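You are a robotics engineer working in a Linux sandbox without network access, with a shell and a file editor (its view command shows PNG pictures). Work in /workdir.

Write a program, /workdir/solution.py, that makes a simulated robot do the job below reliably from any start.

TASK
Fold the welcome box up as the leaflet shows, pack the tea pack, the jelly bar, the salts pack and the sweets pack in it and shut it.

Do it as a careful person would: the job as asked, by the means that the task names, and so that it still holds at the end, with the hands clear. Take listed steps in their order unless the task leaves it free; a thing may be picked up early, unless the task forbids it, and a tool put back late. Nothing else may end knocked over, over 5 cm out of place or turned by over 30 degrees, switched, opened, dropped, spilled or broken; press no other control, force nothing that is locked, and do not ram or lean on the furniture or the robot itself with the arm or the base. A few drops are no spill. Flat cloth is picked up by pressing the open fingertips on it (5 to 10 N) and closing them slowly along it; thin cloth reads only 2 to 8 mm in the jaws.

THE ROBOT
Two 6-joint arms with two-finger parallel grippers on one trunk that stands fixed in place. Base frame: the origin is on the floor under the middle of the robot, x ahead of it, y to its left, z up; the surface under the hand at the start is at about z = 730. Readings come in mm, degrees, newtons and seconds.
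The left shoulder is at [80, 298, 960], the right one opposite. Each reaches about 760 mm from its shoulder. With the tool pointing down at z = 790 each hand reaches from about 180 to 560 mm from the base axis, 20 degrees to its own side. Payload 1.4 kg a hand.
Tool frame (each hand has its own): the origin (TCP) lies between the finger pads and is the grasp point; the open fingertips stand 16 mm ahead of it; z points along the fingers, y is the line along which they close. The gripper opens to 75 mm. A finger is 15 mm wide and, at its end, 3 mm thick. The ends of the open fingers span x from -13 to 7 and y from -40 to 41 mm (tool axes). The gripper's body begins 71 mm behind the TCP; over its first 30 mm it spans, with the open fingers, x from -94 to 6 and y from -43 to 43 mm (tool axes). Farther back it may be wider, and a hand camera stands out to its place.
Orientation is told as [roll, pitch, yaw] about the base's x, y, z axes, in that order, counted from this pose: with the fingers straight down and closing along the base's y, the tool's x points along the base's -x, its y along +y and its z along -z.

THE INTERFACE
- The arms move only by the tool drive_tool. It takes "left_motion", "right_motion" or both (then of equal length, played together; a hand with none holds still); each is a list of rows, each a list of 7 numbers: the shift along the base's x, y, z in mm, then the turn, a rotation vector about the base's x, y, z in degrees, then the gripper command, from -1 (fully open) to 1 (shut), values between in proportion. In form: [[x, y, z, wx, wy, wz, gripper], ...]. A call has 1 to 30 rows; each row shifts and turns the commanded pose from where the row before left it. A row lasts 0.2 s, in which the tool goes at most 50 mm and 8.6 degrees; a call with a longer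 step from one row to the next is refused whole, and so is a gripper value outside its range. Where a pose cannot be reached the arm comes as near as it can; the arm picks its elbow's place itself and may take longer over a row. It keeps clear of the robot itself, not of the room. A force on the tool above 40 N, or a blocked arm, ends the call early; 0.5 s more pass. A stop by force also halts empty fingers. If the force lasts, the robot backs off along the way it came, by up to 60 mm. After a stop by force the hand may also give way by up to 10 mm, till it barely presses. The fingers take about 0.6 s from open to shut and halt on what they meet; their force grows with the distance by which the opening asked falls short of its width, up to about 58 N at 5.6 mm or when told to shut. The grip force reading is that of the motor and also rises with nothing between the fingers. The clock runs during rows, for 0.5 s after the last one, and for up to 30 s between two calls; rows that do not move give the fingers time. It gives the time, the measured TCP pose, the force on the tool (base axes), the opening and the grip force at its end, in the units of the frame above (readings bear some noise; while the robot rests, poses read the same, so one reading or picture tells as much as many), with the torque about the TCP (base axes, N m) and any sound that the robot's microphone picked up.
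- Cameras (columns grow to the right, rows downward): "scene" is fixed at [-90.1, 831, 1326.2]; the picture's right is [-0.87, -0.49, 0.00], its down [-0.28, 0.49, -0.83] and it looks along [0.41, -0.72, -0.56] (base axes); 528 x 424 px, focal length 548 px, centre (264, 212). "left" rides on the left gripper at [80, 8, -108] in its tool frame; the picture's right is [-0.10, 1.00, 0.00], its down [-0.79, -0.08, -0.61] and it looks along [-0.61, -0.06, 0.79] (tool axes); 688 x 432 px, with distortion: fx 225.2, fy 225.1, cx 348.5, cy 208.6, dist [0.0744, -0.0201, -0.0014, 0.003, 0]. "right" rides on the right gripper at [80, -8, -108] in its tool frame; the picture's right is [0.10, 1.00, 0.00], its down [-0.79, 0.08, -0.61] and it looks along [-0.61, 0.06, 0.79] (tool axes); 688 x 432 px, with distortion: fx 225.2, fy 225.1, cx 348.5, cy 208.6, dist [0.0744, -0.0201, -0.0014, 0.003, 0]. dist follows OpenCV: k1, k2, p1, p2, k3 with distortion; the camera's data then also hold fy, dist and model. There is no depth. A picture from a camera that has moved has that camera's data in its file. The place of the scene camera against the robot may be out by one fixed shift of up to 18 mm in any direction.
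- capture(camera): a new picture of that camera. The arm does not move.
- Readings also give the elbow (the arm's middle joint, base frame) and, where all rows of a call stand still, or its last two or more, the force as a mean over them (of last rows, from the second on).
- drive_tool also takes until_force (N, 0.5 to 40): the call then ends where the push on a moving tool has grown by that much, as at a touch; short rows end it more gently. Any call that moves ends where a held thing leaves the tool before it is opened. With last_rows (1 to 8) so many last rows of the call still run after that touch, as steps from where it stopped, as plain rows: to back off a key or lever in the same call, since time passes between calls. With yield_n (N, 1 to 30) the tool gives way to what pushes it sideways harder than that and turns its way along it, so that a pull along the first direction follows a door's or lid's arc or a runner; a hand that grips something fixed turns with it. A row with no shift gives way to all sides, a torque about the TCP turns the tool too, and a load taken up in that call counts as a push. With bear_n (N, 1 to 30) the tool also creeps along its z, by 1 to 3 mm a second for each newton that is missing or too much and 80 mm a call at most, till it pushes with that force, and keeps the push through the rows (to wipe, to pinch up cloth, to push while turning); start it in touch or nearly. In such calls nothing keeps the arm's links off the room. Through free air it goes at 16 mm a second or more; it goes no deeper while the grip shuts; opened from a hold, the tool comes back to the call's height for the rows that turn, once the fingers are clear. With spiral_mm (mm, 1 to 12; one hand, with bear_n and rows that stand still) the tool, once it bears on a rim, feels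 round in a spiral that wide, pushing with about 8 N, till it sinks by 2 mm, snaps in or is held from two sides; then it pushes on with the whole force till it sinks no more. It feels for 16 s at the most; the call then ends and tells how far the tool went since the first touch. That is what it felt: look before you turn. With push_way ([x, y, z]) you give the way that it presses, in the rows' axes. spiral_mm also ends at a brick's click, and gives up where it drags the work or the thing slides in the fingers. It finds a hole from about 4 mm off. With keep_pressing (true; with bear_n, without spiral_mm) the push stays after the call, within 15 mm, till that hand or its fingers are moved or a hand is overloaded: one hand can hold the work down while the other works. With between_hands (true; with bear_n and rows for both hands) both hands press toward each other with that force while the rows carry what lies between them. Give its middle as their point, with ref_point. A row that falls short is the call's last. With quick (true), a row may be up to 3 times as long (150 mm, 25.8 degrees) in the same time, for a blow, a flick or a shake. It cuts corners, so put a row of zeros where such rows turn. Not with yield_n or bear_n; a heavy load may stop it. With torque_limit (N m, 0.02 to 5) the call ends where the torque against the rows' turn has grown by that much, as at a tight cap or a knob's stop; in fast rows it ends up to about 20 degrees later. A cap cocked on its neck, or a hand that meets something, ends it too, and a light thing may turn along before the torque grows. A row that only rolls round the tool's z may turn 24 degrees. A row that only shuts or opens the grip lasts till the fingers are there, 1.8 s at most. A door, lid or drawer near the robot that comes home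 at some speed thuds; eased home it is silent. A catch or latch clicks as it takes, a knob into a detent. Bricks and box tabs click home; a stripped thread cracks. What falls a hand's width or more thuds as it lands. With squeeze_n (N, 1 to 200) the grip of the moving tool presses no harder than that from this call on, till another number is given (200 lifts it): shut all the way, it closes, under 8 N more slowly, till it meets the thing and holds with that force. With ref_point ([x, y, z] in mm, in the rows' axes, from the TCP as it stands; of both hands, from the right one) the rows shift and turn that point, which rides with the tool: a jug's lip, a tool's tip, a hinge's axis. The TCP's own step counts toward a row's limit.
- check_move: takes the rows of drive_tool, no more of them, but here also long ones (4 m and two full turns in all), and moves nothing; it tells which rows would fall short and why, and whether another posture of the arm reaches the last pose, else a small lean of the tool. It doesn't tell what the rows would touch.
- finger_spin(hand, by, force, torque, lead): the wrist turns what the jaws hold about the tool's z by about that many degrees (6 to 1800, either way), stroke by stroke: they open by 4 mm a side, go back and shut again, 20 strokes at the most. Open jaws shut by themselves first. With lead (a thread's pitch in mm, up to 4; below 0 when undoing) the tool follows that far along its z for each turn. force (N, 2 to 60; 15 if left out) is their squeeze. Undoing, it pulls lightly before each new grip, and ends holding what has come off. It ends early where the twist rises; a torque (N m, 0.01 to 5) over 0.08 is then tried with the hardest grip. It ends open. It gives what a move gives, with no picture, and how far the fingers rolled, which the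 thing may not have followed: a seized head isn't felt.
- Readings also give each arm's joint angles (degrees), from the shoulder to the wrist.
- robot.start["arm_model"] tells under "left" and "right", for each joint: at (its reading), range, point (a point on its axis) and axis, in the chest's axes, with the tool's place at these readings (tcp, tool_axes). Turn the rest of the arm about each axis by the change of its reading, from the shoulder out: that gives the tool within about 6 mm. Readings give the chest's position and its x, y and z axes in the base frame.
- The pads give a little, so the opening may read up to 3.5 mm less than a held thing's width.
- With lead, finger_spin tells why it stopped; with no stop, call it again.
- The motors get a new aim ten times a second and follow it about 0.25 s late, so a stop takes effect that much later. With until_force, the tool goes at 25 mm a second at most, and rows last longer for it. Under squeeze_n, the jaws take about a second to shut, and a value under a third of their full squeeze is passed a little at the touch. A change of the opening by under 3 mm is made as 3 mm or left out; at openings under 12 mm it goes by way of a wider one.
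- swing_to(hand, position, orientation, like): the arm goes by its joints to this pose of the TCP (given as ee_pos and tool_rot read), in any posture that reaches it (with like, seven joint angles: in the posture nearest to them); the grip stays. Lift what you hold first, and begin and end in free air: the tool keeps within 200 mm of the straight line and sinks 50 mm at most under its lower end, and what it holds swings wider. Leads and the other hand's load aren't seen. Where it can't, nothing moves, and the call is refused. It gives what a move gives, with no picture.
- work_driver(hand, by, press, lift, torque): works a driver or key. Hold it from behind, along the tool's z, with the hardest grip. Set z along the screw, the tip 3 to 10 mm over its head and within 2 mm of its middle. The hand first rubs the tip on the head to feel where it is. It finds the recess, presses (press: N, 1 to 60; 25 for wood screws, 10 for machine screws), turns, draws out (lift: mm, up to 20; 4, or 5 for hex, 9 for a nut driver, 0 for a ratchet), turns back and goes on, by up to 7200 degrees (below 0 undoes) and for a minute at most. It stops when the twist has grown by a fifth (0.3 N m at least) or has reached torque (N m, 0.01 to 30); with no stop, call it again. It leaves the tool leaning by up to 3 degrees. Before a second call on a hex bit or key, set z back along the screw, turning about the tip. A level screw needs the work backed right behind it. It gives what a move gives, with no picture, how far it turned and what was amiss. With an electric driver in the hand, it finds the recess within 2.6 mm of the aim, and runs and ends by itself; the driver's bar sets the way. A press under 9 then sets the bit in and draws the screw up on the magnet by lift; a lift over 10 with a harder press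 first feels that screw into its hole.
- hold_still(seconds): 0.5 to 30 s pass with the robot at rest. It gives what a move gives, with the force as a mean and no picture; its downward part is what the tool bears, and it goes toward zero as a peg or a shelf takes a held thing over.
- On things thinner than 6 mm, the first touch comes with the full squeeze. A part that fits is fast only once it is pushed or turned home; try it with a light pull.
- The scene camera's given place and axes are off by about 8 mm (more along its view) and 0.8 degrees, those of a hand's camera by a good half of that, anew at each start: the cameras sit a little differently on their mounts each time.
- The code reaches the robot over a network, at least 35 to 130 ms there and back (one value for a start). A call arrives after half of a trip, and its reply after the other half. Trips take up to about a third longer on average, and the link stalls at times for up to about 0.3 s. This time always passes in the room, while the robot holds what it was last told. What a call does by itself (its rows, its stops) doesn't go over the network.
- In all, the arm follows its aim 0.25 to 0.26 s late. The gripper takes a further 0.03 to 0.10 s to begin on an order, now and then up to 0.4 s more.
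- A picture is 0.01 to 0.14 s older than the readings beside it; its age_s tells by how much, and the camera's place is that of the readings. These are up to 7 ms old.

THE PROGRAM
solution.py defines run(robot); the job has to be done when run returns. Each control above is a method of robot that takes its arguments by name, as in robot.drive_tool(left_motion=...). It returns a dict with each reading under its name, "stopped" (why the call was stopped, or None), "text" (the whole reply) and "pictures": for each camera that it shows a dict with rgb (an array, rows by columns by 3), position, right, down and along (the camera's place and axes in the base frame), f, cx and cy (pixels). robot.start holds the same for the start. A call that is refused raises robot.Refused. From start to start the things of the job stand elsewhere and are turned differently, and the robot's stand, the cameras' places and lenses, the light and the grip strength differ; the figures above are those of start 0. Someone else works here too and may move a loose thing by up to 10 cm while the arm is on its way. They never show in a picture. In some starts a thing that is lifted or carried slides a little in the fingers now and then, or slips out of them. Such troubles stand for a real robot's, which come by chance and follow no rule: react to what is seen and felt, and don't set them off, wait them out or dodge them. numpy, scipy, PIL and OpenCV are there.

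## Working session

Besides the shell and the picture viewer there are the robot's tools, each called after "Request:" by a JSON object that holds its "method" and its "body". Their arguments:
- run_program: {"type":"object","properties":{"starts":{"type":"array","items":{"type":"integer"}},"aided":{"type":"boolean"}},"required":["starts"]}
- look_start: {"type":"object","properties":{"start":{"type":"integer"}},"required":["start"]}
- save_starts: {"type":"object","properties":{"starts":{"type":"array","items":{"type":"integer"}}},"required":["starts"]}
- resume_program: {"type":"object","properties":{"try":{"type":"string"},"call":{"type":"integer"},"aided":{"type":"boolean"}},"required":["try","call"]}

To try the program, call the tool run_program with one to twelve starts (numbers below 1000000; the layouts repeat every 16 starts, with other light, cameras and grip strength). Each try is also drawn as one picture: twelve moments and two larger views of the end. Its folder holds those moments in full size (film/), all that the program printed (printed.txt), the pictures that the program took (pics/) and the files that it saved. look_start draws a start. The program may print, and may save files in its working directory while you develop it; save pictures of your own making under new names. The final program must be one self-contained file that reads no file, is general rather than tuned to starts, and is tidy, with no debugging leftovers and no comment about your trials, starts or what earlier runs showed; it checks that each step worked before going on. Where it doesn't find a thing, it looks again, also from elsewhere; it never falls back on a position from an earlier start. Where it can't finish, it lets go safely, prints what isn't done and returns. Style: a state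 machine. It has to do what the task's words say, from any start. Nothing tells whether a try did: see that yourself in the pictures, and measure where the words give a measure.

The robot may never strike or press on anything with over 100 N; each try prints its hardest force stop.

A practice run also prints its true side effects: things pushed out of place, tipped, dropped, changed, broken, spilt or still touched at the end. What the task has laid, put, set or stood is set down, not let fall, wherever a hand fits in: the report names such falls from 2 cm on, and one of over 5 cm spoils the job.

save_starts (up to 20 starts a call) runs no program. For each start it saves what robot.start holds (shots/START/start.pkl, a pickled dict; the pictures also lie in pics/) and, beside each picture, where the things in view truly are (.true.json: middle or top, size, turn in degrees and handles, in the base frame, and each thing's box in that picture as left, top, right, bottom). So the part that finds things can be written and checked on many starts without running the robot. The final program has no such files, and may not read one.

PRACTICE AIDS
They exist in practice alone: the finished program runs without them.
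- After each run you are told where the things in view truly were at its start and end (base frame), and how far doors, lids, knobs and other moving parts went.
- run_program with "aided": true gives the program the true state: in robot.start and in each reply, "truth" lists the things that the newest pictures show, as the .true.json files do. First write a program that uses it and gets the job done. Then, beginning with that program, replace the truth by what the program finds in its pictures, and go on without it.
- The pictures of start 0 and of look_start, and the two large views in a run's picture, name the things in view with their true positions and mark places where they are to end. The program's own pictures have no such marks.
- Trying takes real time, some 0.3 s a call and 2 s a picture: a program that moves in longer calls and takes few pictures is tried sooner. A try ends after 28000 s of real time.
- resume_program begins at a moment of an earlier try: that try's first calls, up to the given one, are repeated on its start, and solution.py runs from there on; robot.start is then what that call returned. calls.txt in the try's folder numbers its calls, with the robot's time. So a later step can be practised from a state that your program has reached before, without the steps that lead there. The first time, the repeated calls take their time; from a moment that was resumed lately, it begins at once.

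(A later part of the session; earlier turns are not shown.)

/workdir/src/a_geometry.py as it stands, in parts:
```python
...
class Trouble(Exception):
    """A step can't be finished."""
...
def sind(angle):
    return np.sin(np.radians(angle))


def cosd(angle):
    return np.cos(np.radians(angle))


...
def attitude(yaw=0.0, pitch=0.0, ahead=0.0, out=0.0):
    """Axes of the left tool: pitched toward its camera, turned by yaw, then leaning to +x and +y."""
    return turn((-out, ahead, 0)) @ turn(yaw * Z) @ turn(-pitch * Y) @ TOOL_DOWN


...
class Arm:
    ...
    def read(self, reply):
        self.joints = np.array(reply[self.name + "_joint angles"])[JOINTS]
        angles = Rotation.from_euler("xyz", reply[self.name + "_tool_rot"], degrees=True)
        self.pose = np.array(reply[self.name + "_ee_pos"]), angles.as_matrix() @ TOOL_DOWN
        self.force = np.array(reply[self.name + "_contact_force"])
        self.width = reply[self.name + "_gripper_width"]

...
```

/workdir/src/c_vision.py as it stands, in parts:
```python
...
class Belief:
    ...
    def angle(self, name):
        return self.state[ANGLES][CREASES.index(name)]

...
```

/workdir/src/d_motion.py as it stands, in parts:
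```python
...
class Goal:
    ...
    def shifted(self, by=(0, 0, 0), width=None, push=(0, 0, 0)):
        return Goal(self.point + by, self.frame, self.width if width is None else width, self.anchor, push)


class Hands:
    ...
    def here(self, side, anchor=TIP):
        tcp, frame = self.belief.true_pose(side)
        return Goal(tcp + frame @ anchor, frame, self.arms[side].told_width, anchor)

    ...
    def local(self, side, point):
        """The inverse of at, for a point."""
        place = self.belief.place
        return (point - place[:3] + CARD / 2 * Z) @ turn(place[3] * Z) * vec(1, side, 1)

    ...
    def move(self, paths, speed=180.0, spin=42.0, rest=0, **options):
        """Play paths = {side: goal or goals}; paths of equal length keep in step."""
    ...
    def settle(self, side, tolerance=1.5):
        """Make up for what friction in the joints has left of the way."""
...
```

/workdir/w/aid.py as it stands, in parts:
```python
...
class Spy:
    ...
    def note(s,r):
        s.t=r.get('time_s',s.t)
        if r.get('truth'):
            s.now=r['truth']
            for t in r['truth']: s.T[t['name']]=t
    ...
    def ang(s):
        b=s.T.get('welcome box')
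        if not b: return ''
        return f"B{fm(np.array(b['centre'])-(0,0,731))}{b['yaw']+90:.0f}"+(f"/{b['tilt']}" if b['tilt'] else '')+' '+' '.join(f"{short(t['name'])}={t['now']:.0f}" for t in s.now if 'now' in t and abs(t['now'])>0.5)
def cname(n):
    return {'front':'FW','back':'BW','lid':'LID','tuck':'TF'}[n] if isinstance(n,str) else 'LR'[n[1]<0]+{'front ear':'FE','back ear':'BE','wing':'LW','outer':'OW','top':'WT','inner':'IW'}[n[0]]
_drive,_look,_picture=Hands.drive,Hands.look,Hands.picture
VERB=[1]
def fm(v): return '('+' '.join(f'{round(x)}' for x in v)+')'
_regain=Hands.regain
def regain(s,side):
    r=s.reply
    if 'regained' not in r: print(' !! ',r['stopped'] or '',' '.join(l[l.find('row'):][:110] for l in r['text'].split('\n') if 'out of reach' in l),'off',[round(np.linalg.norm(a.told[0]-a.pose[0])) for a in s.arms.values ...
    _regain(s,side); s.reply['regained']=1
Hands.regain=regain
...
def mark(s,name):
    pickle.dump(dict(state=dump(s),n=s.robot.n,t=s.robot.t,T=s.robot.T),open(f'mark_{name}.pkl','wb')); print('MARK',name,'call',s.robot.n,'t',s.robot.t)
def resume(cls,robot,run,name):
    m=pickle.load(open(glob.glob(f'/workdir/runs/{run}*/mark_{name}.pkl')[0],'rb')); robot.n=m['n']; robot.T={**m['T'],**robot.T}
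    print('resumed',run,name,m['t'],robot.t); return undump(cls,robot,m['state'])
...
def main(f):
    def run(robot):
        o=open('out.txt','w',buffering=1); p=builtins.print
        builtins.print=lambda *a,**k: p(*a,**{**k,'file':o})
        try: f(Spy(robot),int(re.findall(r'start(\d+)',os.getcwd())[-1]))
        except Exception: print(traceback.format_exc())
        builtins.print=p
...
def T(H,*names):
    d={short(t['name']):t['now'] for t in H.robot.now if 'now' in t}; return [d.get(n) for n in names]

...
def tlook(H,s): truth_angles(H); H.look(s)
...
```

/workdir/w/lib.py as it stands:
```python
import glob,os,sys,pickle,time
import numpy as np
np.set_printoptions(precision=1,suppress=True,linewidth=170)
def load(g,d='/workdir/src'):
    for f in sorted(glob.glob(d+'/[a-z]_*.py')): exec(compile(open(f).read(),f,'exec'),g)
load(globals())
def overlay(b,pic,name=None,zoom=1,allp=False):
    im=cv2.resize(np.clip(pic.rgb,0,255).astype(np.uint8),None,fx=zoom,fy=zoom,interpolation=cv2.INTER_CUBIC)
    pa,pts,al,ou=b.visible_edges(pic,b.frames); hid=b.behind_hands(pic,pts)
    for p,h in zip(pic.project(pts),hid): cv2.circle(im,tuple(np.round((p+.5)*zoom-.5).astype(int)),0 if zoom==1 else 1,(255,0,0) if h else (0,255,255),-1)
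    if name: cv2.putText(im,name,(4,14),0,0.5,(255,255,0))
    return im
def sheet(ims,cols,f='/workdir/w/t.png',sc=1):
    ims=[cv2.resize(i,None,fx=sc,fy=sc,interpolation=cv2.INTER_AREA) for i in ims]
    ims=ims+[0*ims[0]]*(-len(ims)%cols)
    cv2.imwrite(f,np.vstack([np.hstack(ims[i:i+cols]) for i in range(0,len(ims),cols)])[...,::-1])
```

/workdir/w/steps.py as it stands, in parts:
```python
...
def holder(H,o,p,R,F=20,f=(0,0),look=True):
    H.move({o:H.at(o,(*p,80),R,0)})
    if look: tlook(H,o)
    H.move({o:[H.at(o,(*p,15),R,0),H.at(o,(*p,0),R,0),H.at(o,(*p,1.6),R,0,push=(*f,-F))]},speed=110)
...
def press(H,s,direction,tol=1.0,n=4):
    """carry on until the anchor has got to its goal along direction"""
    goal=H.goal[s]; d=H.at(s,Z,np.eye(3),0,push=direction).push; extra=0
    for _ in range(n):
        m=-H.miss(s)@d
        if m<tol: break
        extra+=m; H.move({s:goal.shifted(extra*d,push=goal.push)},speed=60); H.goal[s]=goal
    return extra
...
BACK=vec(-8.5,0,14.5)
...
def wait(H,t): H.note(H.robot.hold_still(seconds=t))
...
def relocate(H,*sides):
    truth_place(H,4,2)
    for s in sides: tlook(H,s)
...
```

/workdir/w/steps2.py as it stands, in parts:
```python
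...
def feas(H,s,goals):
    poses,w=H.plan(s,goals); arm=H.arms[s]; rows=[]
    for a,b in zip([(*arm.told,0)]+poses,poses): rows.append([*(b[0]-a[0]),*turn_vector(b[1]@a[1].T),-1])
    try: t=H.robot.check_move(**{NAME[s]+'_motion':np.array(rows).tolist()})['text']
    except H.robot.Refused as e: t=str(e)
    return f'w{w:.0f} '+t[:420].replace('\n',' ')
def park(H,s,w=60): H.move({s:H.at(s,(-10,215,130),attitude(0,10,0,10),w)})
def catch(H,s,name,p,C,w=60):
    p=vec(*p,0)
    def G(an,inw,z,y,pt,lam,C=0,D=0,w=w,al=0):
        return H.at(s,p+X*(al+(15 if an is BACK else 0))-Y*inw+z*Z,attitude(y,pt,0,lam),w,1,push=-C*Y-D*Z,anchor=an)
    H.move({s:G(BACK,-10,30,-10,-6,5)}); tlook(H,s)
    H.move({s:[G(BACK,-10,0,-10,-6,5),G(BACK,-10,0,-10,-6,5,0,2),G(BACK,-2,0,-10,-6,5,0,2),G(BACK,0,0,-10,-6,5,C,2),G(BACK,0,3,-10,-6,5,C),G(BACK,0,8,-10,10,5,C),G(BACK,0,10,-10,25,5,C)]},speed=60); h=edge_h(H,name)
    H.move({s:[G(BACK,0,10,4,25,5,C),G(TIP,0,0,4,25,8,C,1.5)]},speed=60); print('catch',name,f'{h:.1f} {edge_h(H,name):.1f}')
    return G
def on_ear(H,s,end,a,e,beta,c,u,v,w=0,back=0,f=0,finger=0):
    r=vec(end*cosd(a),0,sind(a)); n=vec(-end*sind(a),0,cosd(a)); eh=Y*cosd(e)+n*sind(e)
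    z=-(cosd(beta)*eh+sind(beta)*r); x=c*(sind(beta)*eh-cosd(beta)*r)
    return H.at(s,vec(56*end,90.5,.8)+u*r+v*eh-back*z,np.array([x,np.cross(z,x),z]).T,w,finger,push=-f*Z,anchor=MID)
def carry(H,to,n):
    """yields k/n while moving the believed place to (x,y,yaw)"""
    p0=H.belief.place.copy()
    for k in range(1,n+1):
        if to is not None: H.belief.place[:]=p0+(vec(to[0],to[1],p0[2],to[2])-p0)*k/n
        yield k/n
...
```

```bash
cd /workdir; cat runs/032_start13/out.txt | cut -c1-250
```

```text
resumed 023_start13 flat 34.3 34.7
28 r(90 153 30) e(-1 -2 0) F(-2 0 1) w60.0 [lF(-2 -1 21)] B(327 -3 0)-1 
29  look r 130/203 d (0 -1 -1) P (324 -2 732 0)  | B(327 -3 0)-1 
30 r(90 137 10) e(-1 4 0) F(2 -3 -1) w60.5 [lF(0 0 21)] B(327 -2 0)-1 RBE=8
31 r(76 136 1) e(0 4 1) F(0 -4 1) w60.5 [lF(-2 2 21)] B(327 -2 0)-1 RBE=6
catch RBE 7.1 5.5
32 r(78 118 1) e(2 -5 0) F(-2 -1 0) w60.0 [lF(-3 1 21)] B(327 -2 0)-1 RBE=15
33 r(85 105 9) e(1 0 -1) F(0 0 0) w4.6 [lF(-1 0 21)] B(328 -2 0)0 RBE=32
34 r(67 106 27) e(-4 -2 1) F(1 -1 -2) w4.1 [lF(0 0 20)] B(331 1 0)2 RBE=41 FW=1 BW=31
35 r(69 107 25) e(-2 -3 -1) F(1 0 0) w1.2 [lF(-2 0 19)] B(332 1 0)3 RBE=36 FW=1 BW=36
36 l(-31 35 69) e(-1 0 -3) F(0 0 -1) B(332 1 0)3 RBE=36 FW=1 BW=36
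37 l(-11 211 130) e(-1 -4 0) F(0 0 0) w60.0 B(332 1 0)3 RBE=36 BW=36
38 r(44 105 27) e(-4 1 -2) F(1 0 0) w1.2 B(335 0 4)-1/2 RBE=44 BW=80
peak B(335 0 3)-1/2 RBE=44 BW=80
40 r(67 106 29) e(-2 -1 1) F(-1 0 1) w1.2 B(353 4 2)-8/1 RBE=35 BW=45
41 r(70 140 61) e(-1 0 -3) F(0 1 0) w30.0 B(352 5 0)-9 RBE=22 LFE=1 BW=38
42  look r 159/252 d (2 -1 2) P (352 7 732 -9) BW~38 RBE~23 | B(352 5 0)-9 RBE=22 LFE=1 BW=38
rest B(352 5 0)-9 RBE=22 LFE=1 BW=38
MARK b1 call 42 t 72.8
w0 every row is in reach
44 r(97 164 69) e(-2 0 1) F(-2 0 0) w60.0 B(352 5 0)-9 RBE=22 LFE=1 LOW=1
45  look r 190/284 d (2 0 0) P (352 7 731 -8) BW~38 RBE~22 | B(352 5 0)-9 RBE=22 LFE=1 LOW=1
46 r(76 114 29) e(2 -1 2) F(-1 -1 0) w60.0 B(341 20 3)-7/3 RBE=22 BW=36 LFE=1
47 r(70 112 32) e(-3 2 5) F(-1 0 3) w1.0 B(340 21 1)-4/1 RBE=12 RLW=-5 ROW=1 BW=46 LID=-4
48 r(45 103 39) e(-10 8 8) F(1 0 2) w1.0 B(363 3 1)31/1 RBE=12 RLW=-5 RFE=1 BW=96 LID=-4
w0 every row is in reach
50 r(25 100 25) e(-9 11 7) F(0 1 8) w1.2 B(381 29 0)18 RBE=-3 RWT=1 RLW=-21 RFE=1 BW=141
peak B(381 29 1)17 RBE=-4 RWT=1 RLW=-22 RFE=1 BW=142
52 r(54 108 41) e(0 6 9) F(-1 0 1) w1.0 B(396 27 1)14/1 RBE=-6 RWT=1 ROW=1 RLW=-25 RFE=1 BW=101
53 r(68 106 43) e(5 9 12) F(-1 1 1) w1.0 B(390 28 3)11/2 RBE=-6 RWT=1 RLW=-25 ROW=1 BW=85 RFE=1
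54 r(70 162 81) e(-1 2 2) F(-3 0 0) w39.8 B(389 32 0)13 RLW=-9 RBE=5 RWT=1 LOW=1 LBE=-1
55  look r 187/357 d (-2 0 -4) P (389 32 731 14) BW~38 RBE~5 RLW~-9 | B(389 32 0)13 RLW=-9 RBE=5 RWT=1 LOW=1 LBE=-1
rest B(389 32 0)13 RLW=-9 RBE=5 RWT=1 LOW=1 LBE=-1
MARK b2 call 55 t 94.7
```

```bash
cd /workdir; cat >> w/steps2.py <<'E'
def fork(H,s,end,b1,e=33,u=30,v=17):
    o=-s; name=cname(('back ear' if end>0 else 'front ear',s)); b0=0 if end>0 else 25
    G=catch(H,s,name,(78 if end>0 else -91,140.5),5)
    H.move({s:[G(TIP,3,0,0,15,30,3,1.5),G(TIP,15,0,0,5+b0/3,90-e,2,1.5),G(TIP,27,1,0,b0,90-e,1,1)]},speed=70)
    def A(a,w=0,finger=0,t=0):
        g=on_ear(H,s,end,a,e,np.interp(a,[0,42],[b0,b1]),end,u,v,w,0,0,finger)
        g.push=H.at(s,Z,np.eye(3),0,push=t*vec(-end*sind(a),0,cosd(a))).push; return g
    H.move({s:[A(0,w,finger=end) for w in(45,30,15,4)]},speed=25,rest=1)
    H.move({s:[A(a,4,t=.5+a/13) for a in(10,20,30,42)]},speed=60,rest=2)
    H.move({s:[A(42,0,t=3.5),A(42,0)]},speed=60)
    g=H.goal[o]; H.move({o:[g.shifted(),g.shifted((0,0,70))]},speed=120); park(H,o)
def roll_over(H,s,end,a0,e0,a1,to,to2,beta=44,u=30,v=17,hold=4):
    A=lambda a,w=0,back=0,f=0,e=-3: on_ear(H,s,end,a,e,beta,1,u,v,w,back,f)
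    for k in carry(H,to,3): H.move({s:A(a0+(100-a0)*k,f=1.5*k,e=np.interp(k,[0,.7],[e0,-4]))},speed=80,spin=30)
    print(feas(H,s,[A(a,f=3) for a in range(110,161,10)]))
    for aa in np.array_split(np.linspace(100,a1,5)[1:],2): H.move({s:[A(a,f=np.interp(a,[90,150],[1,3])) for a in aa]},speed=80,spin=30)
    wait(H,hold); print('peak',H.robot.ang())
    H.move({s:[A(a) for a in np.linspace(a1,100,4)]},spin=35)
    H.move({s:[A(100+(a1*.54-100)*k) for k in carry(H,to2,2)]},speed=80,spin=30)
    H.move({s:[A(a1*.54,30),A(a1*.54,30,60)]}); relocate(H,s); print('rest',H.robot.ang())
def back_wall(H,s):
    fork(H,s,1,44); roll_over(H,s,1,42,33,152,(395,0,18),(385,0,15))
def front_wall(H,s):
    e,u,v,top=33,30,17,86
    fork(H,s,-1,37); A=lambda a,w=0,back=0,f=0: on_ear(H,s,-1,a,e,37,-1,u,v,w,back,f)
    H.move({s:[A(42+(top-42)*k,f=1.5*k) for k in carry(H,(385,0,0),3)]},speed=70,spin=30); wait(H,3); print('peak',H.robot.ang())
    H.move({s:[A(top+(48-top)*k) for k in carry(H,(405,0,0),3)]},spin=30)
    H.move({s:[A(48,30),A(48,30,50)]}); relocate(H,s); print('rest',H.robot.ang()); mark(H,'f1')
    A=lambda w,back=0: on_ear(H,s,-1,58,12,44,1,30,17,w,back)
    print(feas(H,s,[A(50,70),A(50)]))
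    H.move({s:A(50,70)}); tlook(H,s)
    H.move({s:A(50)},speed=80); H.move({s:[A(w) for w in(30,15,0)]},rest=1)
    roll_over(H,s,-1,58,12,152,(370,0,-12),(380,0,0))
E
cat > solution.py <<'E'
import sys; sys.path.insert(0,'/workdir/w')
from steps2 import *
@main
def run(robot,st):
    H=resume(Hands,robot,'023_start13','flat'); VERB[0]=0
    s,o=RIGHT,LEFT
    H.move({s:H.at(s,(60,190,80),attitude(0,10),60)}); holder(H,o,(-30,35),attitude(-90,25,-10,10),17,(0,1.5)); VERB[0]=1
    back_wall(H,s); mark(H,'b2')
    H.move({s:H.at(s,(-60,190,80),attitude(0,10),60)}); holder(H,o,(-25,35),attitude(-90,25,0,10),17,(0,1.5))
    front_wall(H,s); mark(H,'f2')
E
```

```text
(no output)
```

Request:
{"method": "resume_program", "body": {"try": "023_start13", "call": 23, "aided": true}}

```text
start 13: the program ran to its end; ended at 151 s after 64 calls; force stops 0; side effects: none; picture: runs/033_start13/film.png
truly, at the start (base frame, mm): welcome box middle [361.0, -5.0, 731.0], turned -91.0 degrees; tea pack middle [442.0, 287.0, 738.0], turned -10.0 degrees; welcome box inside top [365.0, -6.0, 732.0], turned -91.0 degrees; jelly bar middle [342.0, 247.0, 738.0], turned -78.0 degrees; salts pack middle [350.0, -344.0, 738.0], turned 119.0 degrees; sweets pack middle [513.0, -325.0, 738.0], turned 50.0 degrees; welcome box right wall top middle [358.0, -158.0, 731.0], turned to 0.0 degrees (shut 90.0, open 0.0); welcome box right outer wall middle [359.0, -127.0, 731.0], turned to -0.0 degrees (shut 90.0, open 0.0); welcome box right inner wall middle [358.0, -189.0, 731.0], turned to 0.0 degrees (shut 90.0, open 0.0); welcome box right back ear middle [442.0, -122.0, 731.0], turned to 0.0 degrees (shut 90.0, open 0.0); welcome box right front ear middle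 [276.0, -120.0, 731.0], turned to -0.0 degrees (shut 90.0, open 0.0); welcome box left front ear middle [280.0, 111.0, 731.0], turned to -0.0 degrees (shut 90.0, open 0.0); welcome box left outer wall middle [363.0, 116.0, 731.0], turned to -0.0 degrees (shut 90.0, open 0.0); welcome box left wall top middle [363.0, 147.0, 731.0], turned to 0.0 degrees (shut 90.0, open 0.0); welcome box left inner wall middle [364.0, 178.0, 731.0], turned to 0.0 degrees (shut 90.0, open 0.0); welcome box back wall middle [445.0, -7.0, 731.0], turned to -0.0 degrees (shut 90.0, open 0.0)
truly, at the end (base frame, mm): welcome box middle [395.0, -8.0, 731.0], turned -103.0 degrees; tea pack middle [453.0, 377.0, 738.0], turned -11.0 degrees; welcome box inside top [398.0, -9.0, 732.0], turned -103.0 degrees; jelly bar middle [342.0, 379.0, 738.0], turned -78.0 degrees; salts pack middle [350.0, -344.0, 738.0], turned 119.0 degrees; sweets pack middle [513.0, -325.0, 738.0], turned 50.0 degrees; welcome box right front ear middle [315.0, -108.0, 758.0], turned to 9.8 degrees (shut 90.0, open 0.0); welcome box right inner wall middle [354.0, -186.0, 732.0], turned to -0.1 degrees (shut 90.0, open 0.0); welcome box right wall top middle [361.0, -157.0, 732.0], turned to 0.0 degrees (shut 90.0, open 0.0); welcome box right outer wall middle [368.0, -127.0, 731.0], turned to 0.5 degrees (shut 90.0, open 0.0); welcome box right back ear middle [429.0, -133.0, 758.0], turned to 11.3 degrees (shut 90.0, open 0.0); welcome box right lid wing middle [472.0, -133.0, 835.0], turned to -18.3 degrees (shut 90.0, open 0.0); welcome box left front ear middle [361.0, 118.0, 758.0], turned to -1.1 degrees (shut 90.0, open 0.0); welcome box front wall middle [336.0, 5.0, 759.0], turned to 82.2 degrees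 (shut 90.0, open 0.0); welcome box back wall middle [459.0, -22.0, 758.0], turned to 69.1 degrees (shut 90.0, open 0.0); welcome box left wall top middle [428.0, 141.0, 731.0], turned to 0.5 degrees (shut 90.0, open 0.0)
truly, parts that move: welcome box right wall top turns from 90 (shut) to 0 (open) degrees: 0 at the start, -1.1 to 0.1 on the way, 0 at the end; welcome box right outer wall turns from 90 (shut) to 0 (open) degrees: -0 at the start, -4.1 to 2.5 on the way, 0.5 at the end; welcome box right inner wall turns from 90 (shut) to 0 (open) degrees: 0 at the start, -0.8 to 0 on the way, -0.1 at the end; welcome box right back ear turns from 90 (shut) to 0 (open) degrees: 0 at the start, -3.3 to 43 on the way, 11.3 at the end; welcome box right front ear turns from 90 (shut) to 0 (open) degrees: -0 at the start, -2.7 to 45.2 on the way, 9.8 at the end; welcome box left front ear turns from 90 (shut) to 0 (open) degrees: -0 at the start, -4.6 to 1.2 on the way, -1.1 at the end; welcome box left outer wall turns from 90 (shut) to 0 (open) degrees: -0 at the start, -0 to 0.6 on the way, 0.5 at the end; welcome box left wall top turns from 90 (shut) to 0 (open) degrees: 0 at the start, 0 to 1 on the way, 0.5 at the end
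```

```bash
cd /workdir; cat runs/033_start13/out.txt | cut -c1-250
```

```text
resumed 023_start13 flat 34.3 34.7
28 r(92 153 30) e(-1 -2 0) F(0 0 0) w60.0 [lF(-3 0 21)] B(327 -3 0)-1 
29  look r 136/206 d (0 -1 -1) P (324 -2 732 0)  | B(327 -3 0)-1 
30 r(92 137 8) e(-1 3 -2) F(1 -4 1) w60.5 [lF(-2 1 21)] B(327 -2 0)-1 RBE=7
31 r(79 136 0) e(1 4 0) F(0 -4 3) w60.5 [lF(0 0 20)] B(327 -2 0)-1 RBE=6
catch RBE 6.3 5.5
32 r(80 118 0) e(2 -4 -1) F(-1 -1 2) w60.0 [lF(0 0 22)] B(327 -2 0)-1 RBE=16
33 r(88 106 9) e(2 -1 -1) F(0 0 0) w4.8 [lF(-1 0 20)] B(328 -2 0)0 RBE=30
34 r(66 108 31) e(-6 -3 3) F(1 -1 0) w4.3 [lF(-2 1 18)] B(332 1 0)3 RBE=43 FW=1 BW=32
35 r(69 109 28) e(-3 -5 0) F(0 -1 -1) w1.2 [lF(-2 0 19)] B(333 1 0)3 RBE=37 FW=1 RLW=-1 BW=37
36 l(-31 36 69) e(0 1 -2) F(0 1 0) B(332 2 0)4 RBE=37 RLW=-1 FW=1 BW=37
37 l(-10 212 130) e(0 -3 0) F(-1 2 0) w60.0 B(332 2 0)4 RBE=37 RLW=-1 BW=37
38 r(60 107 31) e(-6 -1 2) F(-1 0 1) w1.2 B(339 5 5)14/5 RBE=23 RLW=-6 BW=53
39 r(56 106 30) e(-5 0 0) F(-1 0 1) w1.2 B(342 -19 6)33/5 RBE=21 RLW=-8 BW=73 LID=-4
40 r(38 99 31) e(-16 3 0) F(-2 0 2) w1.2 B(352 -16 8)39/4 RBE=20 RLW=-8 BW=95 LBE=-1 LID=-4
w0 every row is in reach
42 r(24 98 18) e(-17 4 -7) F(1 -1 0) w1.2 B(355 10 3)24/2 RBE=5 ROW=-2 RLW=-29 BW=122 LBE=-2
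43 r(23 98 20) e(-10 7 4) F(-3 -3 12) w1.7 B(365 18 8)19/6 RBE=-2 ROW=2 RLW=-36 RFE=2 BW=142 LBE=-2
peak B(368 18 10)18/6 RBE=-3 ROW=2 RLW=-37 RFE=2 LBE=-7 BW=142
45 r(52 108 32) e(0 -1 2) F(-1 0 0) w1.2 B(382 3 8)24/4 RBE=5 RLW=-29 RFE=1 BW=98 LBE=-1
46 r(62 110 31) e(1 -2 0) F(2 0 -1) w1.2 B(369 -5 8)28/5 RBE=11 RLW=-24 RFE=1 BW=78 LBE=-1
47 r(70 153 74) e(1 -2 3) F(-3 0 0) w30.0 B(369 -5 0)28 RBE=11 RLW=-18 LBE=-1 RFE=1 LWT=1
48  look r 136/418 d (1 0 -2) P (369 -4 731 29) RBE~11 RLW~-18 | B(369 -5 0)28 RBE=11 RLW=-18 LBE=-1 RFE=1 LWT=1
rest B(369 -5 0)28 RBE=11 RLW=-18 LBE=-1 RFE=1 LWT=1
MARK b2 call 48 t 81.0
49 r(-59 191 77) e(1 -1 -3) F(1 0 0) w60.0 B(369 -5 0)28 RFE=1 RBE=11 LBE=-1 RLW=-18 LWT=1
50 l(-23 35 79) e(2 1 -1) F(-1 1 0) B(369 -5 0)28 LID=-1 BW=75 FW=1 RFE=1 LBE=-1
51  look l 123/196 d (0 1 -1) P (368 -4 731 29) BW~75 RBE~12 RLW~-18 | B(369 -5 0)28 LID=-1 BW=75 FW=1 RFE=1 LBE=-1
52 l(-30 39 -1) e(-6 2 -2) F(-1 -1 18) B(369 -5 0)28 FW=1 BW=75 LFE=1 LBE=-1 LWT=1 RFE=1
53 r(-77 152 30) e(0 -2 0) F(0 0 -1) w60.0 [lF(0 -1 18)] B(369 -5 0)28 RFE=1 FW=1 BW=75 LFE=1 LBE=-1 LWT=1
54  look r 110/156 d (1 0 1) P (368 -3 731 29) FW~2 BW~75 LFE~2 RBE~12 RLW~-18 | B(369 -5 0)28 RFE=1 FW=1 BW=75 LFE=1 LBE=-1 LWT=1
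55 r(-76 136 8) e(-2 3 -2) F(3 -4 0) w60.5 [lF(-1 1 20)] B(369 -5 0)28 RFE=10 BW=75 LFE=1 LBE=-1 LWT=1
56 r(-90 137 0) e(-1 4 0) F(2 -4 0) w60.5 [lF(-1 0 19)] B(369 -5 0)28 RFE=8 BW=75 LFE=1 LBE=-1 LWT=1
catch RFE 8.6 7.0
57 r(-89 117 1) e(3 -2 0) F(2 -2 0) w60.0 [lF(-1 -1 17)] B(369 -5 0)28 RFE=17 BW=75 LFE=1 LBE=-1 LWT=1
58 r(-82 114 13) e(8 -6 3) F(2 -4 2) w4.3 [lF(-1 0 18)] B(369 -5 0)28 RFE=26 BW=75 LFE=1 LBE=-1 LWT=1
 !!  stopped in row 3 (right hand): the held thing left the tool; the commanded pose is now the measured one  off [116, 38]
63 r(-99 122 27) e(0 0 0) F(0 1 0) w3.8 B(367 -22 7)26/7 RFE=28 LFE=1 LWT=1 FW=2 LBE=-1 BW=74
64 r(-67 104 36) e(4 3 8) F(0 1 2) w1.2 B(388 -1 5)19/5 RFE=37 FW=28 LFE=1 LOW=1 LWT=1 RBE=11 BW=70
65 l(-30 56 84) e(0 2 -3) F(0 0 0) B(388 -1 5)19/5 RFE=37 FW=28 LFE=1 LOW=1 RBE=11 LWT=1 BW=70
66 l(-9 214 131) e(1 -1 1) F(0 -1 0) w59.8 B(388 -1 5)19/5 RFE=37 FW=28 RBE=11 LFE=1 LWT=1
67 r(-47 102 36) e(2 3 4) F(-1 -1 2) w1.2 B(406 -8 4)-13/2 RFE=45 ROW=-4 RWT=-1 RIW=-1 RBE=11 FW=76 RLW=-18 BW=70 LFE=1
peak B(406 -8 4)-13/2 RFE=45 ROW=-4 RWT=-1 RIW=-1 RBE=11 FW=76 RLW=-18 BW=70 LFE=1
69 r(-70 105 29) e(-1 0 0) F(0 0 -1) w1.2 B(420 -13 0)-12 RFE=40 RBE=11 FW=42 RLW=-18 BW=70 LFE=1
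70 r(-74 139 65) e(-1 -1 -1) F(-1 1 0) w30.0 B(421 -14 0)-11 RFE=23 RBE=11 FW=41 RLW=-18 LFE=1 BW=70
71  look r 223/302 d (2 -1 3) P (422 -11 731 -11) FW~42 BW~71 RFE~22 RBE~11 RLW~-18 | B(421 -14 0)-11 RFE=23 RBE=11 FW=41 RLW=-18 LFE=1 BW=70
rest B(421 -14 0)-11 RFE=23 RBE=11 FW=41 RLW=-18 LFE=1 BW=70
MARK f1 call 71 t 123.4
w0 every row is in reach
73 r(-86 157 74) e(0 -1 -1) F(0 0 1) w50.2 B(421 -14 0)-11 RFE=23 RBE=11 FW=41 LFE=1 RLW=-18 BW=70 LWT=1
74  look r 243/354 d (2 0 1) P (422 -11 730 -11) FW~42 BW~71 RFE~23 RBE~11 RLW~-19 | B(421 -14 0)-11 RFE=23 RBE=11 FW=41 LFE=1 RLW=-18 BW=70 LWT=1
75 r(-71 107 28) e(-2 0 0) F(-1 0 1) w50.2 B(421 -14 0)-11 RFE=23 FW=41 RBE=11 LFE=1 BW=70 RLW=-18
76 r(-65 104 33) e(4 2 5) F(0 0 0) w1.0 B(430 -11 1)-12/1 RFE=13 FW=56 RBE=11 BW=70 LFE=1 RLW=-18
77 r(-60 105 32) e(4 1 2) F(0 0 0) w1.0 B(415 -10 0)-14 RFE=7 FW=70 RBE=11 RLW=-18 BW=70 LFE=1
78 r(-55 106 33) e(4 1 2) F(1 0 0) w1.0 B(403 -12 0)-19 RFE=4 RBE=11 FW=84 RLW=-18 BW=71 LFE=1
79 r(-44 102 36) e(8 4 5) F(0 0 1) w1.0 B(393 -10 2)-23/1 RFE=7 RBE=11 FW=97 RLW=-18 BW=71 LFE=1
w0 every row is in reach
81 r(-33 103 27) e(6 3 1) F(0 -1 2) w1.0 B(380 3 0)-13 RFE=-1 RBE=11 FW=124 RLW=-18 BW=71
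82 r(-24 102 31) e(7 4 16) F(-2 -1 11) w1.2 B(382 2 9)-14/8 RFE=-1 ROW=1 RBE=11 FW=141 RLW=-18 BW=70 LFE=-1
peak B(381 2 9)-14/7 RFE=-3 ROW=2 RBE=11 FW=142 RLW=-18 BW=69 LFE=-5
84 r(-50 105 33) e(2 2 2) F(1 -1 0) w1.0 B(374 1 0)-13 RFE=-2 ROW=1 RBE=11 FW=100 LFE=-1 RLW=-18 BW=69
85 r(-64 102 32) e(-3 5 2) F(0 0 1) w1.0 B(394 -8 3)-13/2 RFE=10 ROW=2 RBE=11 FW=83 LFE=-1 RLW=-18 BW=69
86 r(-69 151 71) e(0 0 -1) F(1 1 0) w30.0 B(395 -8 0)-13 RFE=10 RBE=11 RLW=-18 LFE=-1 FW=82 BW=69
87  look r 275/375 d (1 0 2) P (396 -5 730 -12) FW~83 BW~69 RFE~10 RBE~11 RLW~-20 ROW~2 | B(395 -8 0)-13 RFE=10 RBE=11 RLW=-18 LFE=-1 FW=82 BW=69
rest B(395 -8 0)-13 RFE=10 RBE=11 RLW=-18 LFE=-1 FW=82 BW=69
MARK f2 call 87 t 150.7
```

```bash
cd /workdir; cat >> w/steps2.py <<'E'
def release(H,o):
    g=H.goal[o]; H.move({o:[g.shifted(),g.shifted((0,0,90))]},speed=120); park(H,o)
def hold_in(H,o,p=(-15,28),F=15,f=(0,0)):
    R=attitude(-90,25,0,8); H.move({o:H.at(o,(*p,110),R,0)}); tlook(H,o)
    H.move({o:[H.at(o,(*p,15),R,0),H.at(o,(*p,0),R,0),H.at(o,(*p,1.6),R,0,push=(*f,-F))]},speed=110)
def ear(H,s,end,top=145,u=17,rad=40,hold=2):
    a=H.belief.angle('back' if end>0 else 'front'); name=cname(('back ear' if end>0 else 'front ear',s))
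    r=vec(end*cosd(a),0,sind(a)); n=vec(-end*sind(a),0,cosd(a))
    def A(e,f=0,up=0,rad=rad):
        eh=Y*cosd(e)+n*sind(e); t=n*cosd(e)-Y*sind(e)
        R=attitude(-90,np.interp(e,[45,100],[52 if end>0 else 45,42]),20*end*cosd(max(e,0)))
        return H.at(s,vec(56*end,90.5,.8)+u*r+rad*eh-4*t+up*Z,R,0,push=f*t,anchor=BACK)
    F=lambda e: .3+e/75
    H.move({s:[A(-25,0,45,85),A(-25,0,0,70),A(-20)]}); H.settle(s)
    for ee in np.array_split(np.linspace(0,top,9),3): H.move({s:[A(e,F(e)) for e in ee]},speed=70)
    x=press(H,s,n*cosd(top)-Y*sind(top),1.5,2); wait(H,hold); pk=T(H,name,'FW','BW')
    H.move({s:[A(e) for e in np.linspace(top,top*.45,4)]+[A(top*.45,0,45,60)]},speed=100); print('ear',name,'extra',round(x),'peak',pk,'rest',H.robot.ang())
def raise_side(H,s,x=-15,r=48):
    G=catch(H,s,cname(('inner',s)),(x,209),4.5,w=70)
    H.move({s:[G(TIP,3,0,0,25,30,3,1.5),G(TIP,15,0,0,25,54,2,1.5),G(TIP,45,1,0,25,54,1,.5)]},speed=70)
    def A(a,f=0,out=0):
        t=vec(0,-sind(a),cosd(a)); return H.at(s,vec(x,93+r*cosd(a)+out,r*sind(a))-1.5*t,attitude(0,25,0,np.interp(a,[25,90],[54,30])),70,1,push=f*t)
    for aa in((15,30,45),(60,75),(92,)): H.move({s:[A(a,.5+a/30) for a in aa]},speed=70)
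    press(H,s,-Y,1.5,2); wait(H,2); print('peak',H.robot.ang())
    H.move({s:[A(75),A(55),A(35),A(30,0,60)]},speed=110); tlook(H,s); print('rest',H.robot.ang())
def roll_side(H,s,x=-15):
    def A(outer,inner,f=(0,0,0)):
        d=vec(*outer)-vec(*inner); lean=np.degrees(np.arctan2(-d[1],d[0]))
        return H.at(s,vec(x,*outer),attitude(0,25,0,lean),np.linalg.norm(d),1,push=f)
    def W(a,r=40): return 93+r*cosd(a)+2*sind(a),r*sind(a)-2*cosd(a)
    def L(p,lean,w): return p[0]-w*cosd(lean),p[1]+w*sind(lean)
    H.move({s:[A((200,30),L((200,30),55,12)),A(W(30),L(W(30),55,12))]},speed=100)
    H.move({s:[A(W(a),L(W(a),55,w),(0,-a/35,0)) for a,w in((50,25),(70,42),(90,55))]},speed=70)
    for phis in((-55,-30),(0,25),(45,65),(80,90)):
        gs=[]
        for ph in phis:
            r=np.interp(ph,[-60,0,90],[36,40,43]); inner=(89.5-r*cosd(ph)-2*sind(ph),59-r*sind(ph))
            outer=(94,min(40,inner[1]-np.interp(ph,[25,70],[12,0])))
            gs.append(A(outer,inner,(0,-np.interp(ph,[-30,60,90],[4,2,0]),-np.interp(ph,[-55,0,60,90],[1,3,3,1]))))
        H.move({s:gs},speed=50,rest=1)
    g=H.goal[s]; H.move({s:g.shifted(width=0,push=-2*Z)},rest=3); print('pinched',H.robot.ang())
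    H.move({s:[g.shifted(width=24),g.shifted((0,0,80),width=24)]},speed=100); tlook(H,s); print('rest',H.robot.ang())
E
cat > solution.py <<'E'
import sys; sys.path.insert(0,'/workdir/w')
from steps2 import *
@main
def run(robot,st):
    H=resume(Hands,robot,'033_start13','f2'); VERB[0]=1
    s,o=RIGHT,LEFT
    hold_in(H,o); tlook(H,s)
    ear(H,s,-1); ear(H,s,1); park(H,s); tlook(H,s); mark(H,'e')
    raise_side(H,s); mark(H,'s1'); roll_side(H,s); mark(H,'s2')
E
```

```text
(no output)
```

Request:
{"method": "resume_program", "body": {"try": "033_start13", "call": 87, "aided": true}}

```text
start 13: the program ran to its end; ended at 227 s after 48 calls; force stops 2, the hardest at 40 N; side effects: none; picture: runs/034_start13/film.png
truly, at the start (base frame, mm): welcome box middle [361.0, -5.0, 731.0], turned -91.0 degrees; tea pack middle [442.0, 287.0, 738.0], turned -10.0 degrees; welcome box inside top [365.0, -6.0, 732.0], turned -91.0 degrees; jelly bar middle [342.0, 247.0, 738.0], turned -78.0 degrees; salts pack middle [350.0, -344.0, 738.0], turned 119.0 degrees; sweets pack middle [513.0, -325.0, 738.0], turned 50.0 degrees; welcome box right wall top middle [358.0, -158.0, 731.0], turned to 0.0 degrees (shut 90.0, open 0.0); welcome box right outer wall middle [359.0, -127.0, 731.0], turned to -0.0 degrees (shut 90.0, open 0.0); welcome box right inner wall middle [358.0, -189.0, 731.0], turned to 0.0 degrees (shut 90.0, open 0.0); welcome box right back ear middle [442.0, -122.0, 731.0], turned to 0.0 degrees (shut 90.0, open 0.0); welcome box right front ear middle [276.0, -120.0, 731.0], turned to -0.0 degrees (shut 90.0, open 0.0); welcome box left front ear middle [280.0, 111.0, 731.0], turned to -0.0 degrees (shut 90.0, open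 0.0); welcome box left outer wall middle [363.0, 116.0, 731.0], turned to -0.0 degrees (shut 90.0, open 0.0); welcome box left wall top middle [363.0, 147.0, 731.0], turned to 0.0 degrees (shut 90.0, open 0.0); welcome box left inner wall middle [364.0, 178.0, 731.0], turned to 0.0 degrees (shut 90.0, open 0.0); welcome box back wall middle [445.0, -7.0, 731.0], turned to -0.0 degrees (shut 90.0, open 0.0)
truly, at the end (base frame, mm): welcome box middle [437.0, 60.0, 731.0], turned -98.0 degrees; tea pack middle [453.0, 377.0, 738.0], turned -11.0 degrees; welcome box inside top [441.0, 59.0, 732.0], turned -98.0 degrees; jelly bar middle [342.0, 379.0, 738.0], turned -78.0 degrees; salts pack middle [350.0, -344.0, 738.0], turned 119.0 degrees; sweets pack middle [513.0, -325.0, 738.0], turned 50.0 degrees; welcome box front wall middle [372.0, 69.0, 758.0], turned to 70.3 degrees (shut 90.0, open 0.0); welcome box right front ear middle [360.0, -46.0, 757.0], turned to 6.4 degrees (shut 90.0, open 0.0); welcome box back wall middle [503.0, 51.0, 758.0], turned to 68.9 degrees (shut 90.0, open 0.0); welcome box right wall top middle [417.0, -91.0, 731.0], turned to 0.1 degrees (shut 90.0, open 0.0); welcome box right inner wall middle [413.0, -122.0, 732.0], turned to -0.0 degrees (shut 90.0, open 0.0); welcome box right outer wall middle [421.0, -61.0, 731.0], turned to 0.4 degrees (shut 90.0, open 0.0); welcome box left front ear middle [388.0, 183.0, 756.0], turned to -1.1 degrees (shut 90.0, open 0.0); welcome box right back ear middle [482.0, -62.0, 758.0], turned to 11.3 degrees (shut 90.0, open 0.0); welcome box left outer wall middle [454.0, 181.0, 731.0], turned to 0.2 degrees (shut 90.0, open 0.0); welcome box lid middle [533.0, 47.0, 835.0], turned to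 -0.2 degrees (shut 90.0, open 0.0)
truly, parts that move: welcome box right wall top turns from 90 (shut) to 0 (open) degrees: 0 at the start, -1.1 to 0.1 on the way, 0.1 at the end; welcome box right outer wall turns from 90 (shut) to 0 (open) degrees: -0 at the start, -4.1 to 2.5 on the way, 0.4 at the end; welcome box right inner wall turns from 90 (shut) to 0 (open) degrees: 0 at the start, -0.8 to 0 on the way, -0 at the end; welcome box right back ear turns from 90 (shut) to 0 (open) degrees: 0 at the start, -3.3 to 43 on the way, 11.3 at the end; welcome box right front ear turns from 90 (shut) to 0 (open) degrees: -0 at the start, -2.7 to 45.2 on the way, 6.4 at the end; welcome box left front ear turns from 90 (shut) to 0 (open) degrees: -0 at the start, -4.6 to 1.2 on the way, -1.1 at the end; welcome box left outer wall turns from 90 (shut) to 0 (open) degrees: -0 at the start, -0 to 0.6 on the way, 0.2 at the end; welcome box left wall top turns from 90 (shut) to 0 (open) degrees: 0 at the start, 0 to 1 on the way, 0.5 at the end
```

```bash
cd /workdir; cat runs/034_start13/out.txt | cut -c1-230
```

```text
resumed 033_start13 f2 150.7 150.8
88 l(-15 30 112) e(1 2 2) F(-1 1 0) B(395 -8 0)-13 RFE=10 FW=82 BW=69 RBE=11 LFE=-1
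89  look l 153/202 d (1 4 1) P (396 -6 730 -12) FW~82 BW~70 RFE~10 RBE~12 RLW~-19 | B(395 -8 0)-13 RFE=10 FW=82 BW=69 RBE=11 LFE=-1
90 l(-21 31 -1) e(-5 4 -2) F(-1 0 15) B(394 -8 0)-13 FW=82 RFE=10 BW=69 LOW=1 LFE=-1 ROW=1 LBE=-1 RBE=11
91  look r 218/349 d (0 0 0) P (396 -6 730 -12) FW~82 BW~69 RFE~10 RBE~11 RLW~-20 | B(394 -8 0)-13 FW=82 RFE=10 BW=69 LOW=1 LFE=-1 ROW=1 LBE=-1 RBE=11
 !!  stopped in row 5 (right hand): the force on the tool passed its limit at 40 N (the readings are from after the stop); the commanded pose is now the measured one  off [66, 25]
96 r(-92 175 18) e(0 0 0) F(0 0 0) B(394 -8 0)-13 FW=82 RFE=10 LFE=-1 BW=69 LBE=-1 ROW=1
97 r(-34 123 23) e(4 2 2) F(1 0 0) B(408 -6 0)-7 RFE=12 FW=82 LFE=-1 BW=69 LBE=-1 RBE=11
98 r(-16 88 29) e(4 6 5) F(-1 0 -1) B(434 19 0)-4 RFE=12 FW=82 LFE=-1 BW=69 RBE=11 LBE=-1
99 r(-42 58 23) e(-9 4 1) F(-1 0 1) B(438 24 0)-4 FW=82 RFE=12 LFE=-1 BW=69 RBE=11 LBE=-1
101 r(-7 121 68) e(-1 -1 -2) F(0 1 0) B(438 24 0)-3 FW=82 RFE=12 LFE=-1 BW=69 RBE=11 LBE=-1
ear RFE extra 0 peak [11.8, 82.0, 69.2] rest B(438 24 0)-3 FW=82 RFE=12 LFE=-1 BW=69 RBE=11 LBE=-1
102 r(83 129 11) e(4 -3 0) F(-2 2 1) B(439 58 0)-5 FW=82 RFE=12 RBE=11 BW=69 LFE=-1 RLW=-18
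103 r(82 127 12) e(7 -5 2) F(0 -1 2) B(439 58 0)-5 FW=82 RFE=12 RBE=11 BW=69 LFE=-1 RLW=-18
104 r(81 127 12) e(9 -5 3) F(0 -2 2) B(439 58 0)-5 FW=82 RFE=12 RBE=11 BW=69 LFE=-1 RLW=-18
105 r(41 124 23) e(-1 2 -1) F(1 0 -1) B(439 58 0)-5 FW=82 RFE=12 BW=69 RBE=11 LFE=-1 RLW=-18
106 r(26 89 35) e(3 5 4) F(1 0 0) B(439 58 0)-5 FW=82 RFE=12 RBE=11 BW=69 LFE=-1 RLW=-18
107 r(50 54 37) e(14 3 11) F(1 -1 0) B(439 58 0)-5 FW=82 RFE=12 RBE=11 BW=69 RLW=-18 LFE=-1
109 r(13 120 78) e(0 -1 -2) F(0 1 -2) B(439 58 0)-5 FW=82 RFE=12 BW=69 LFE=-1 RBE=11 RLW=-18
ear RBE extra 0 peak [11.3, 82.0, 69.1] rest B(439 58 0)-5 FW=82 RFE=12 BW=69 LFE=-1 RBE=11 RLW=-18
110 r(-10 215 129) e(0 0 -1) F(2 1 -2) w60.0 B(439 58 0)-5 FW=82 RFE=12 BW=69 LFE=-1 RBE=11 LBE=-1
111  look r 11/350 d (-1 2 0) P (396 -6 730 -12) FW~82 BW~69 RFE~12 RBE~11 RLW~-20 | B(439 58 0)-5 FW=82 RFE=12 BW=69 LFE=-1 RBE=11
MARK e call 111 t 190.2
112 r(-1 219 29) e(-1 0 -1) F(-1 -1 0) w69.8 B(439 58 0)-5 FW=82 RFE=12 BW=69 LFE=-1 RBE=11
113  look r 2/277 d (0 0 0) P (396 -6 730 -12) FW~82 BW~69 RFE~12 RBE~11 RLW~-20 | B(439 58 0)-5 FW=82 RFE=12 BW=69 LFE=-1 RBE=11 LBE=-1
114 r(11 179 17) e(17 27 7) F(1 0 0) w69.8 B(439 58 0)-5 FW=82 RFE=12 BW=69 LFE=-1 RBE=11 LBE=-1
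115 r(-6 179 5) e(15 27 5) F(0 0 0) w69.8 B(439 58 0)-5 FW=82 RFE=12 BW=69 LFE=-1 RBE=11 LBE=-1
catch RIW 0.1 0.1
 !!  stopped in row 9 (right hand): the force on the tool passed its limit at 40 N (the readings are from after the stop); the commanded pose is now the measured one  off [0, 29]
120 r(-25 187 42) e(0 0 0) F(0 1 0) w69.8 B(439 58 0)-5 FW=82 RFE=12 BW=69 LFE=-1 RBE=11 LBE=-1
121 r(-12 119 42) e(5 8 9) F(0 -1 -1) w69.8 B(439 58 0)-5 FW=82 RFE=12 BW=69 LFE=-1 RBE=11 LBE=-1
122 r(-10 89 58) e(9 16 12) F(0 0 0) w69.8 B(439 58 0)-5 FW=82 RFE=12 BW=69 LFE=-1 RBE=11 RLW=-18
123 r(-11 72 61) e(9 20 13) F(0 -1 0) w69.8 B(439 58 0)-5 FW=82 RFE=12 BW=69 LFE=-1 RBE=11 RLW=-18
peak B(439 58 0)-5 FW=82 RFE=12 BW=69 LFE=-1 RBE=11 RLW=-18
125 r(-15 195 21) e(0 0 -2) F(1 0 0) w69.8 B(439 58 0)-5 FW=82 RFE=12 BW=69 LFE=-1 RBE=11 LBE=-1
126  look r 13/290 d (0 3 3) P (396 -7 730 -12) FW~82 BW~68 RFE~12 RBE~11 RLW~-20 | B(439 58 0)-5 FW=82 RFE=12 BW=69 LFE=-1 RBE=11 LBE=-1
rest B(439 58 0)-5 FW=82 RFE=12 BW=69 LFE=-1 RBE=11 LBE=-1
MARK s1 call 126 t 212.4
127 r(-16 128 18) e(-1 1 0) F(0 0 0) w11.8 B(439 58 0)-5 FW=82 RFE=12 BW=69 LFE=-1 RBE=11 LBE=-1
128 r(-15 87 45) e(2 8 5) F(0 -1 0) w54.7 B(439 58 0)-5 FW=82 RFE=12 BW=69 LFE=-1 RBE=11 LBE=-1
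129 r(-20 85 43) e(-3 10 3) F(0 1 0) w51.8 B(439 58 0)-5 FW=82 RFE=12 BW=69 LFE=-1 RBE=11 LBE=-1
130 r(-18 82 30) e(0 12 1) F(0 0 0) w43.7 B(439 58 0)-5 FW=77 RFE=6 BW=69 LFE=-1 RBE=11 LBE=-1
131 r(-15 84 18) e(2 9 -2) F(1 -1 1) w23.8 B(437 55 0)-5 RFE=1 FW=71 ROW=1 BW=69 RBE=11 LFE=-1 LBE=-1
132 r(-16 93 14) e(-1 1 -2) F(0 0 0) w5.8 B(431 51 0)-6 FW=70 RFE=1 ROW=1 BW=69 LFE=-1 RBE=11 LBE=-1
133 r(-19 97 12) e(-5 -2 -4) F(0 0 0) B(431 51 0)-6 FW=70 RFE=6 ROW=1 BW=69 LFE=-1 RBE=11 LBE=-1
pinched B(431 51 0)-6 FW=70 RFE=6 ROW=1 BW=69 LFE=-1 RBE=11 LBE=-1
134 r(-15 96 93) e(-1 -1 -3) F(-1 -1 0) w24.0 B(437 60 0)-8 FW=70 RFE=6 BW=69 LFE=-1 RBE=11 RLW=-18
135  look r 1/254 d (0 -3 -1) P (396 -7 730 -12) FW~70 BW~69 RFE~6 RBE~11 RLW~-18 | B(437 60 0)-8 FW=70 RFE=6 BW=69 LFE=-1 RBE=11
rest B(437 60 0)-8 FW=70 RFE=6 BW=69 LFE=-1 RBE=11
MARK s2 call 135 t 226.5
```

```bash
cd /workdir; python - <<'E'
s=open('w/aid.py').read()
s=s.replace("""    _regain(s,side); s.reply['regained']=1""","""    if STRICT[0]:
        print('  at stop',[(fm(s.local(h,s.here(h,s.goal[h].anchor).point)),fm(s.arms[h].force)) for h in SIDES],s.robot.ang())
        s.note(s.robot.hold_still(seconds=1)); print('  after',[fm(s.arms[h].force) for h in SIDES]); raise Trouble('stop')
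    _regain(s,side); s.reply['regained']=1""").replace("VERB=[1]","VERB=[1]; STRICT=[1]").replace("except Exception: print(traceback.format_exc())","except Trouble as e: print('Trouble',e,[f'{f.name}:{f.lineno}' for f in traceback.extract_tb(e.__traceback__)][1:-3])\n        except Exception: print(traceback.format_exc())")
open('w/aid.py','w').write(s)
s=open('w/steps2.py').read()
s=s.replace("H.move({s:[A(-25,0,45,85),A(-25,0,0,70),A(-20)]}); H.settle(s)","H.move({s:A(-25,0,35,80)}); H.move({s:[A(-25,0,3,70),A(-20)]},speed=80); H.settle(s)")
open('w/steps2.py','w').write(s)
E
```

```text
(no output)
```

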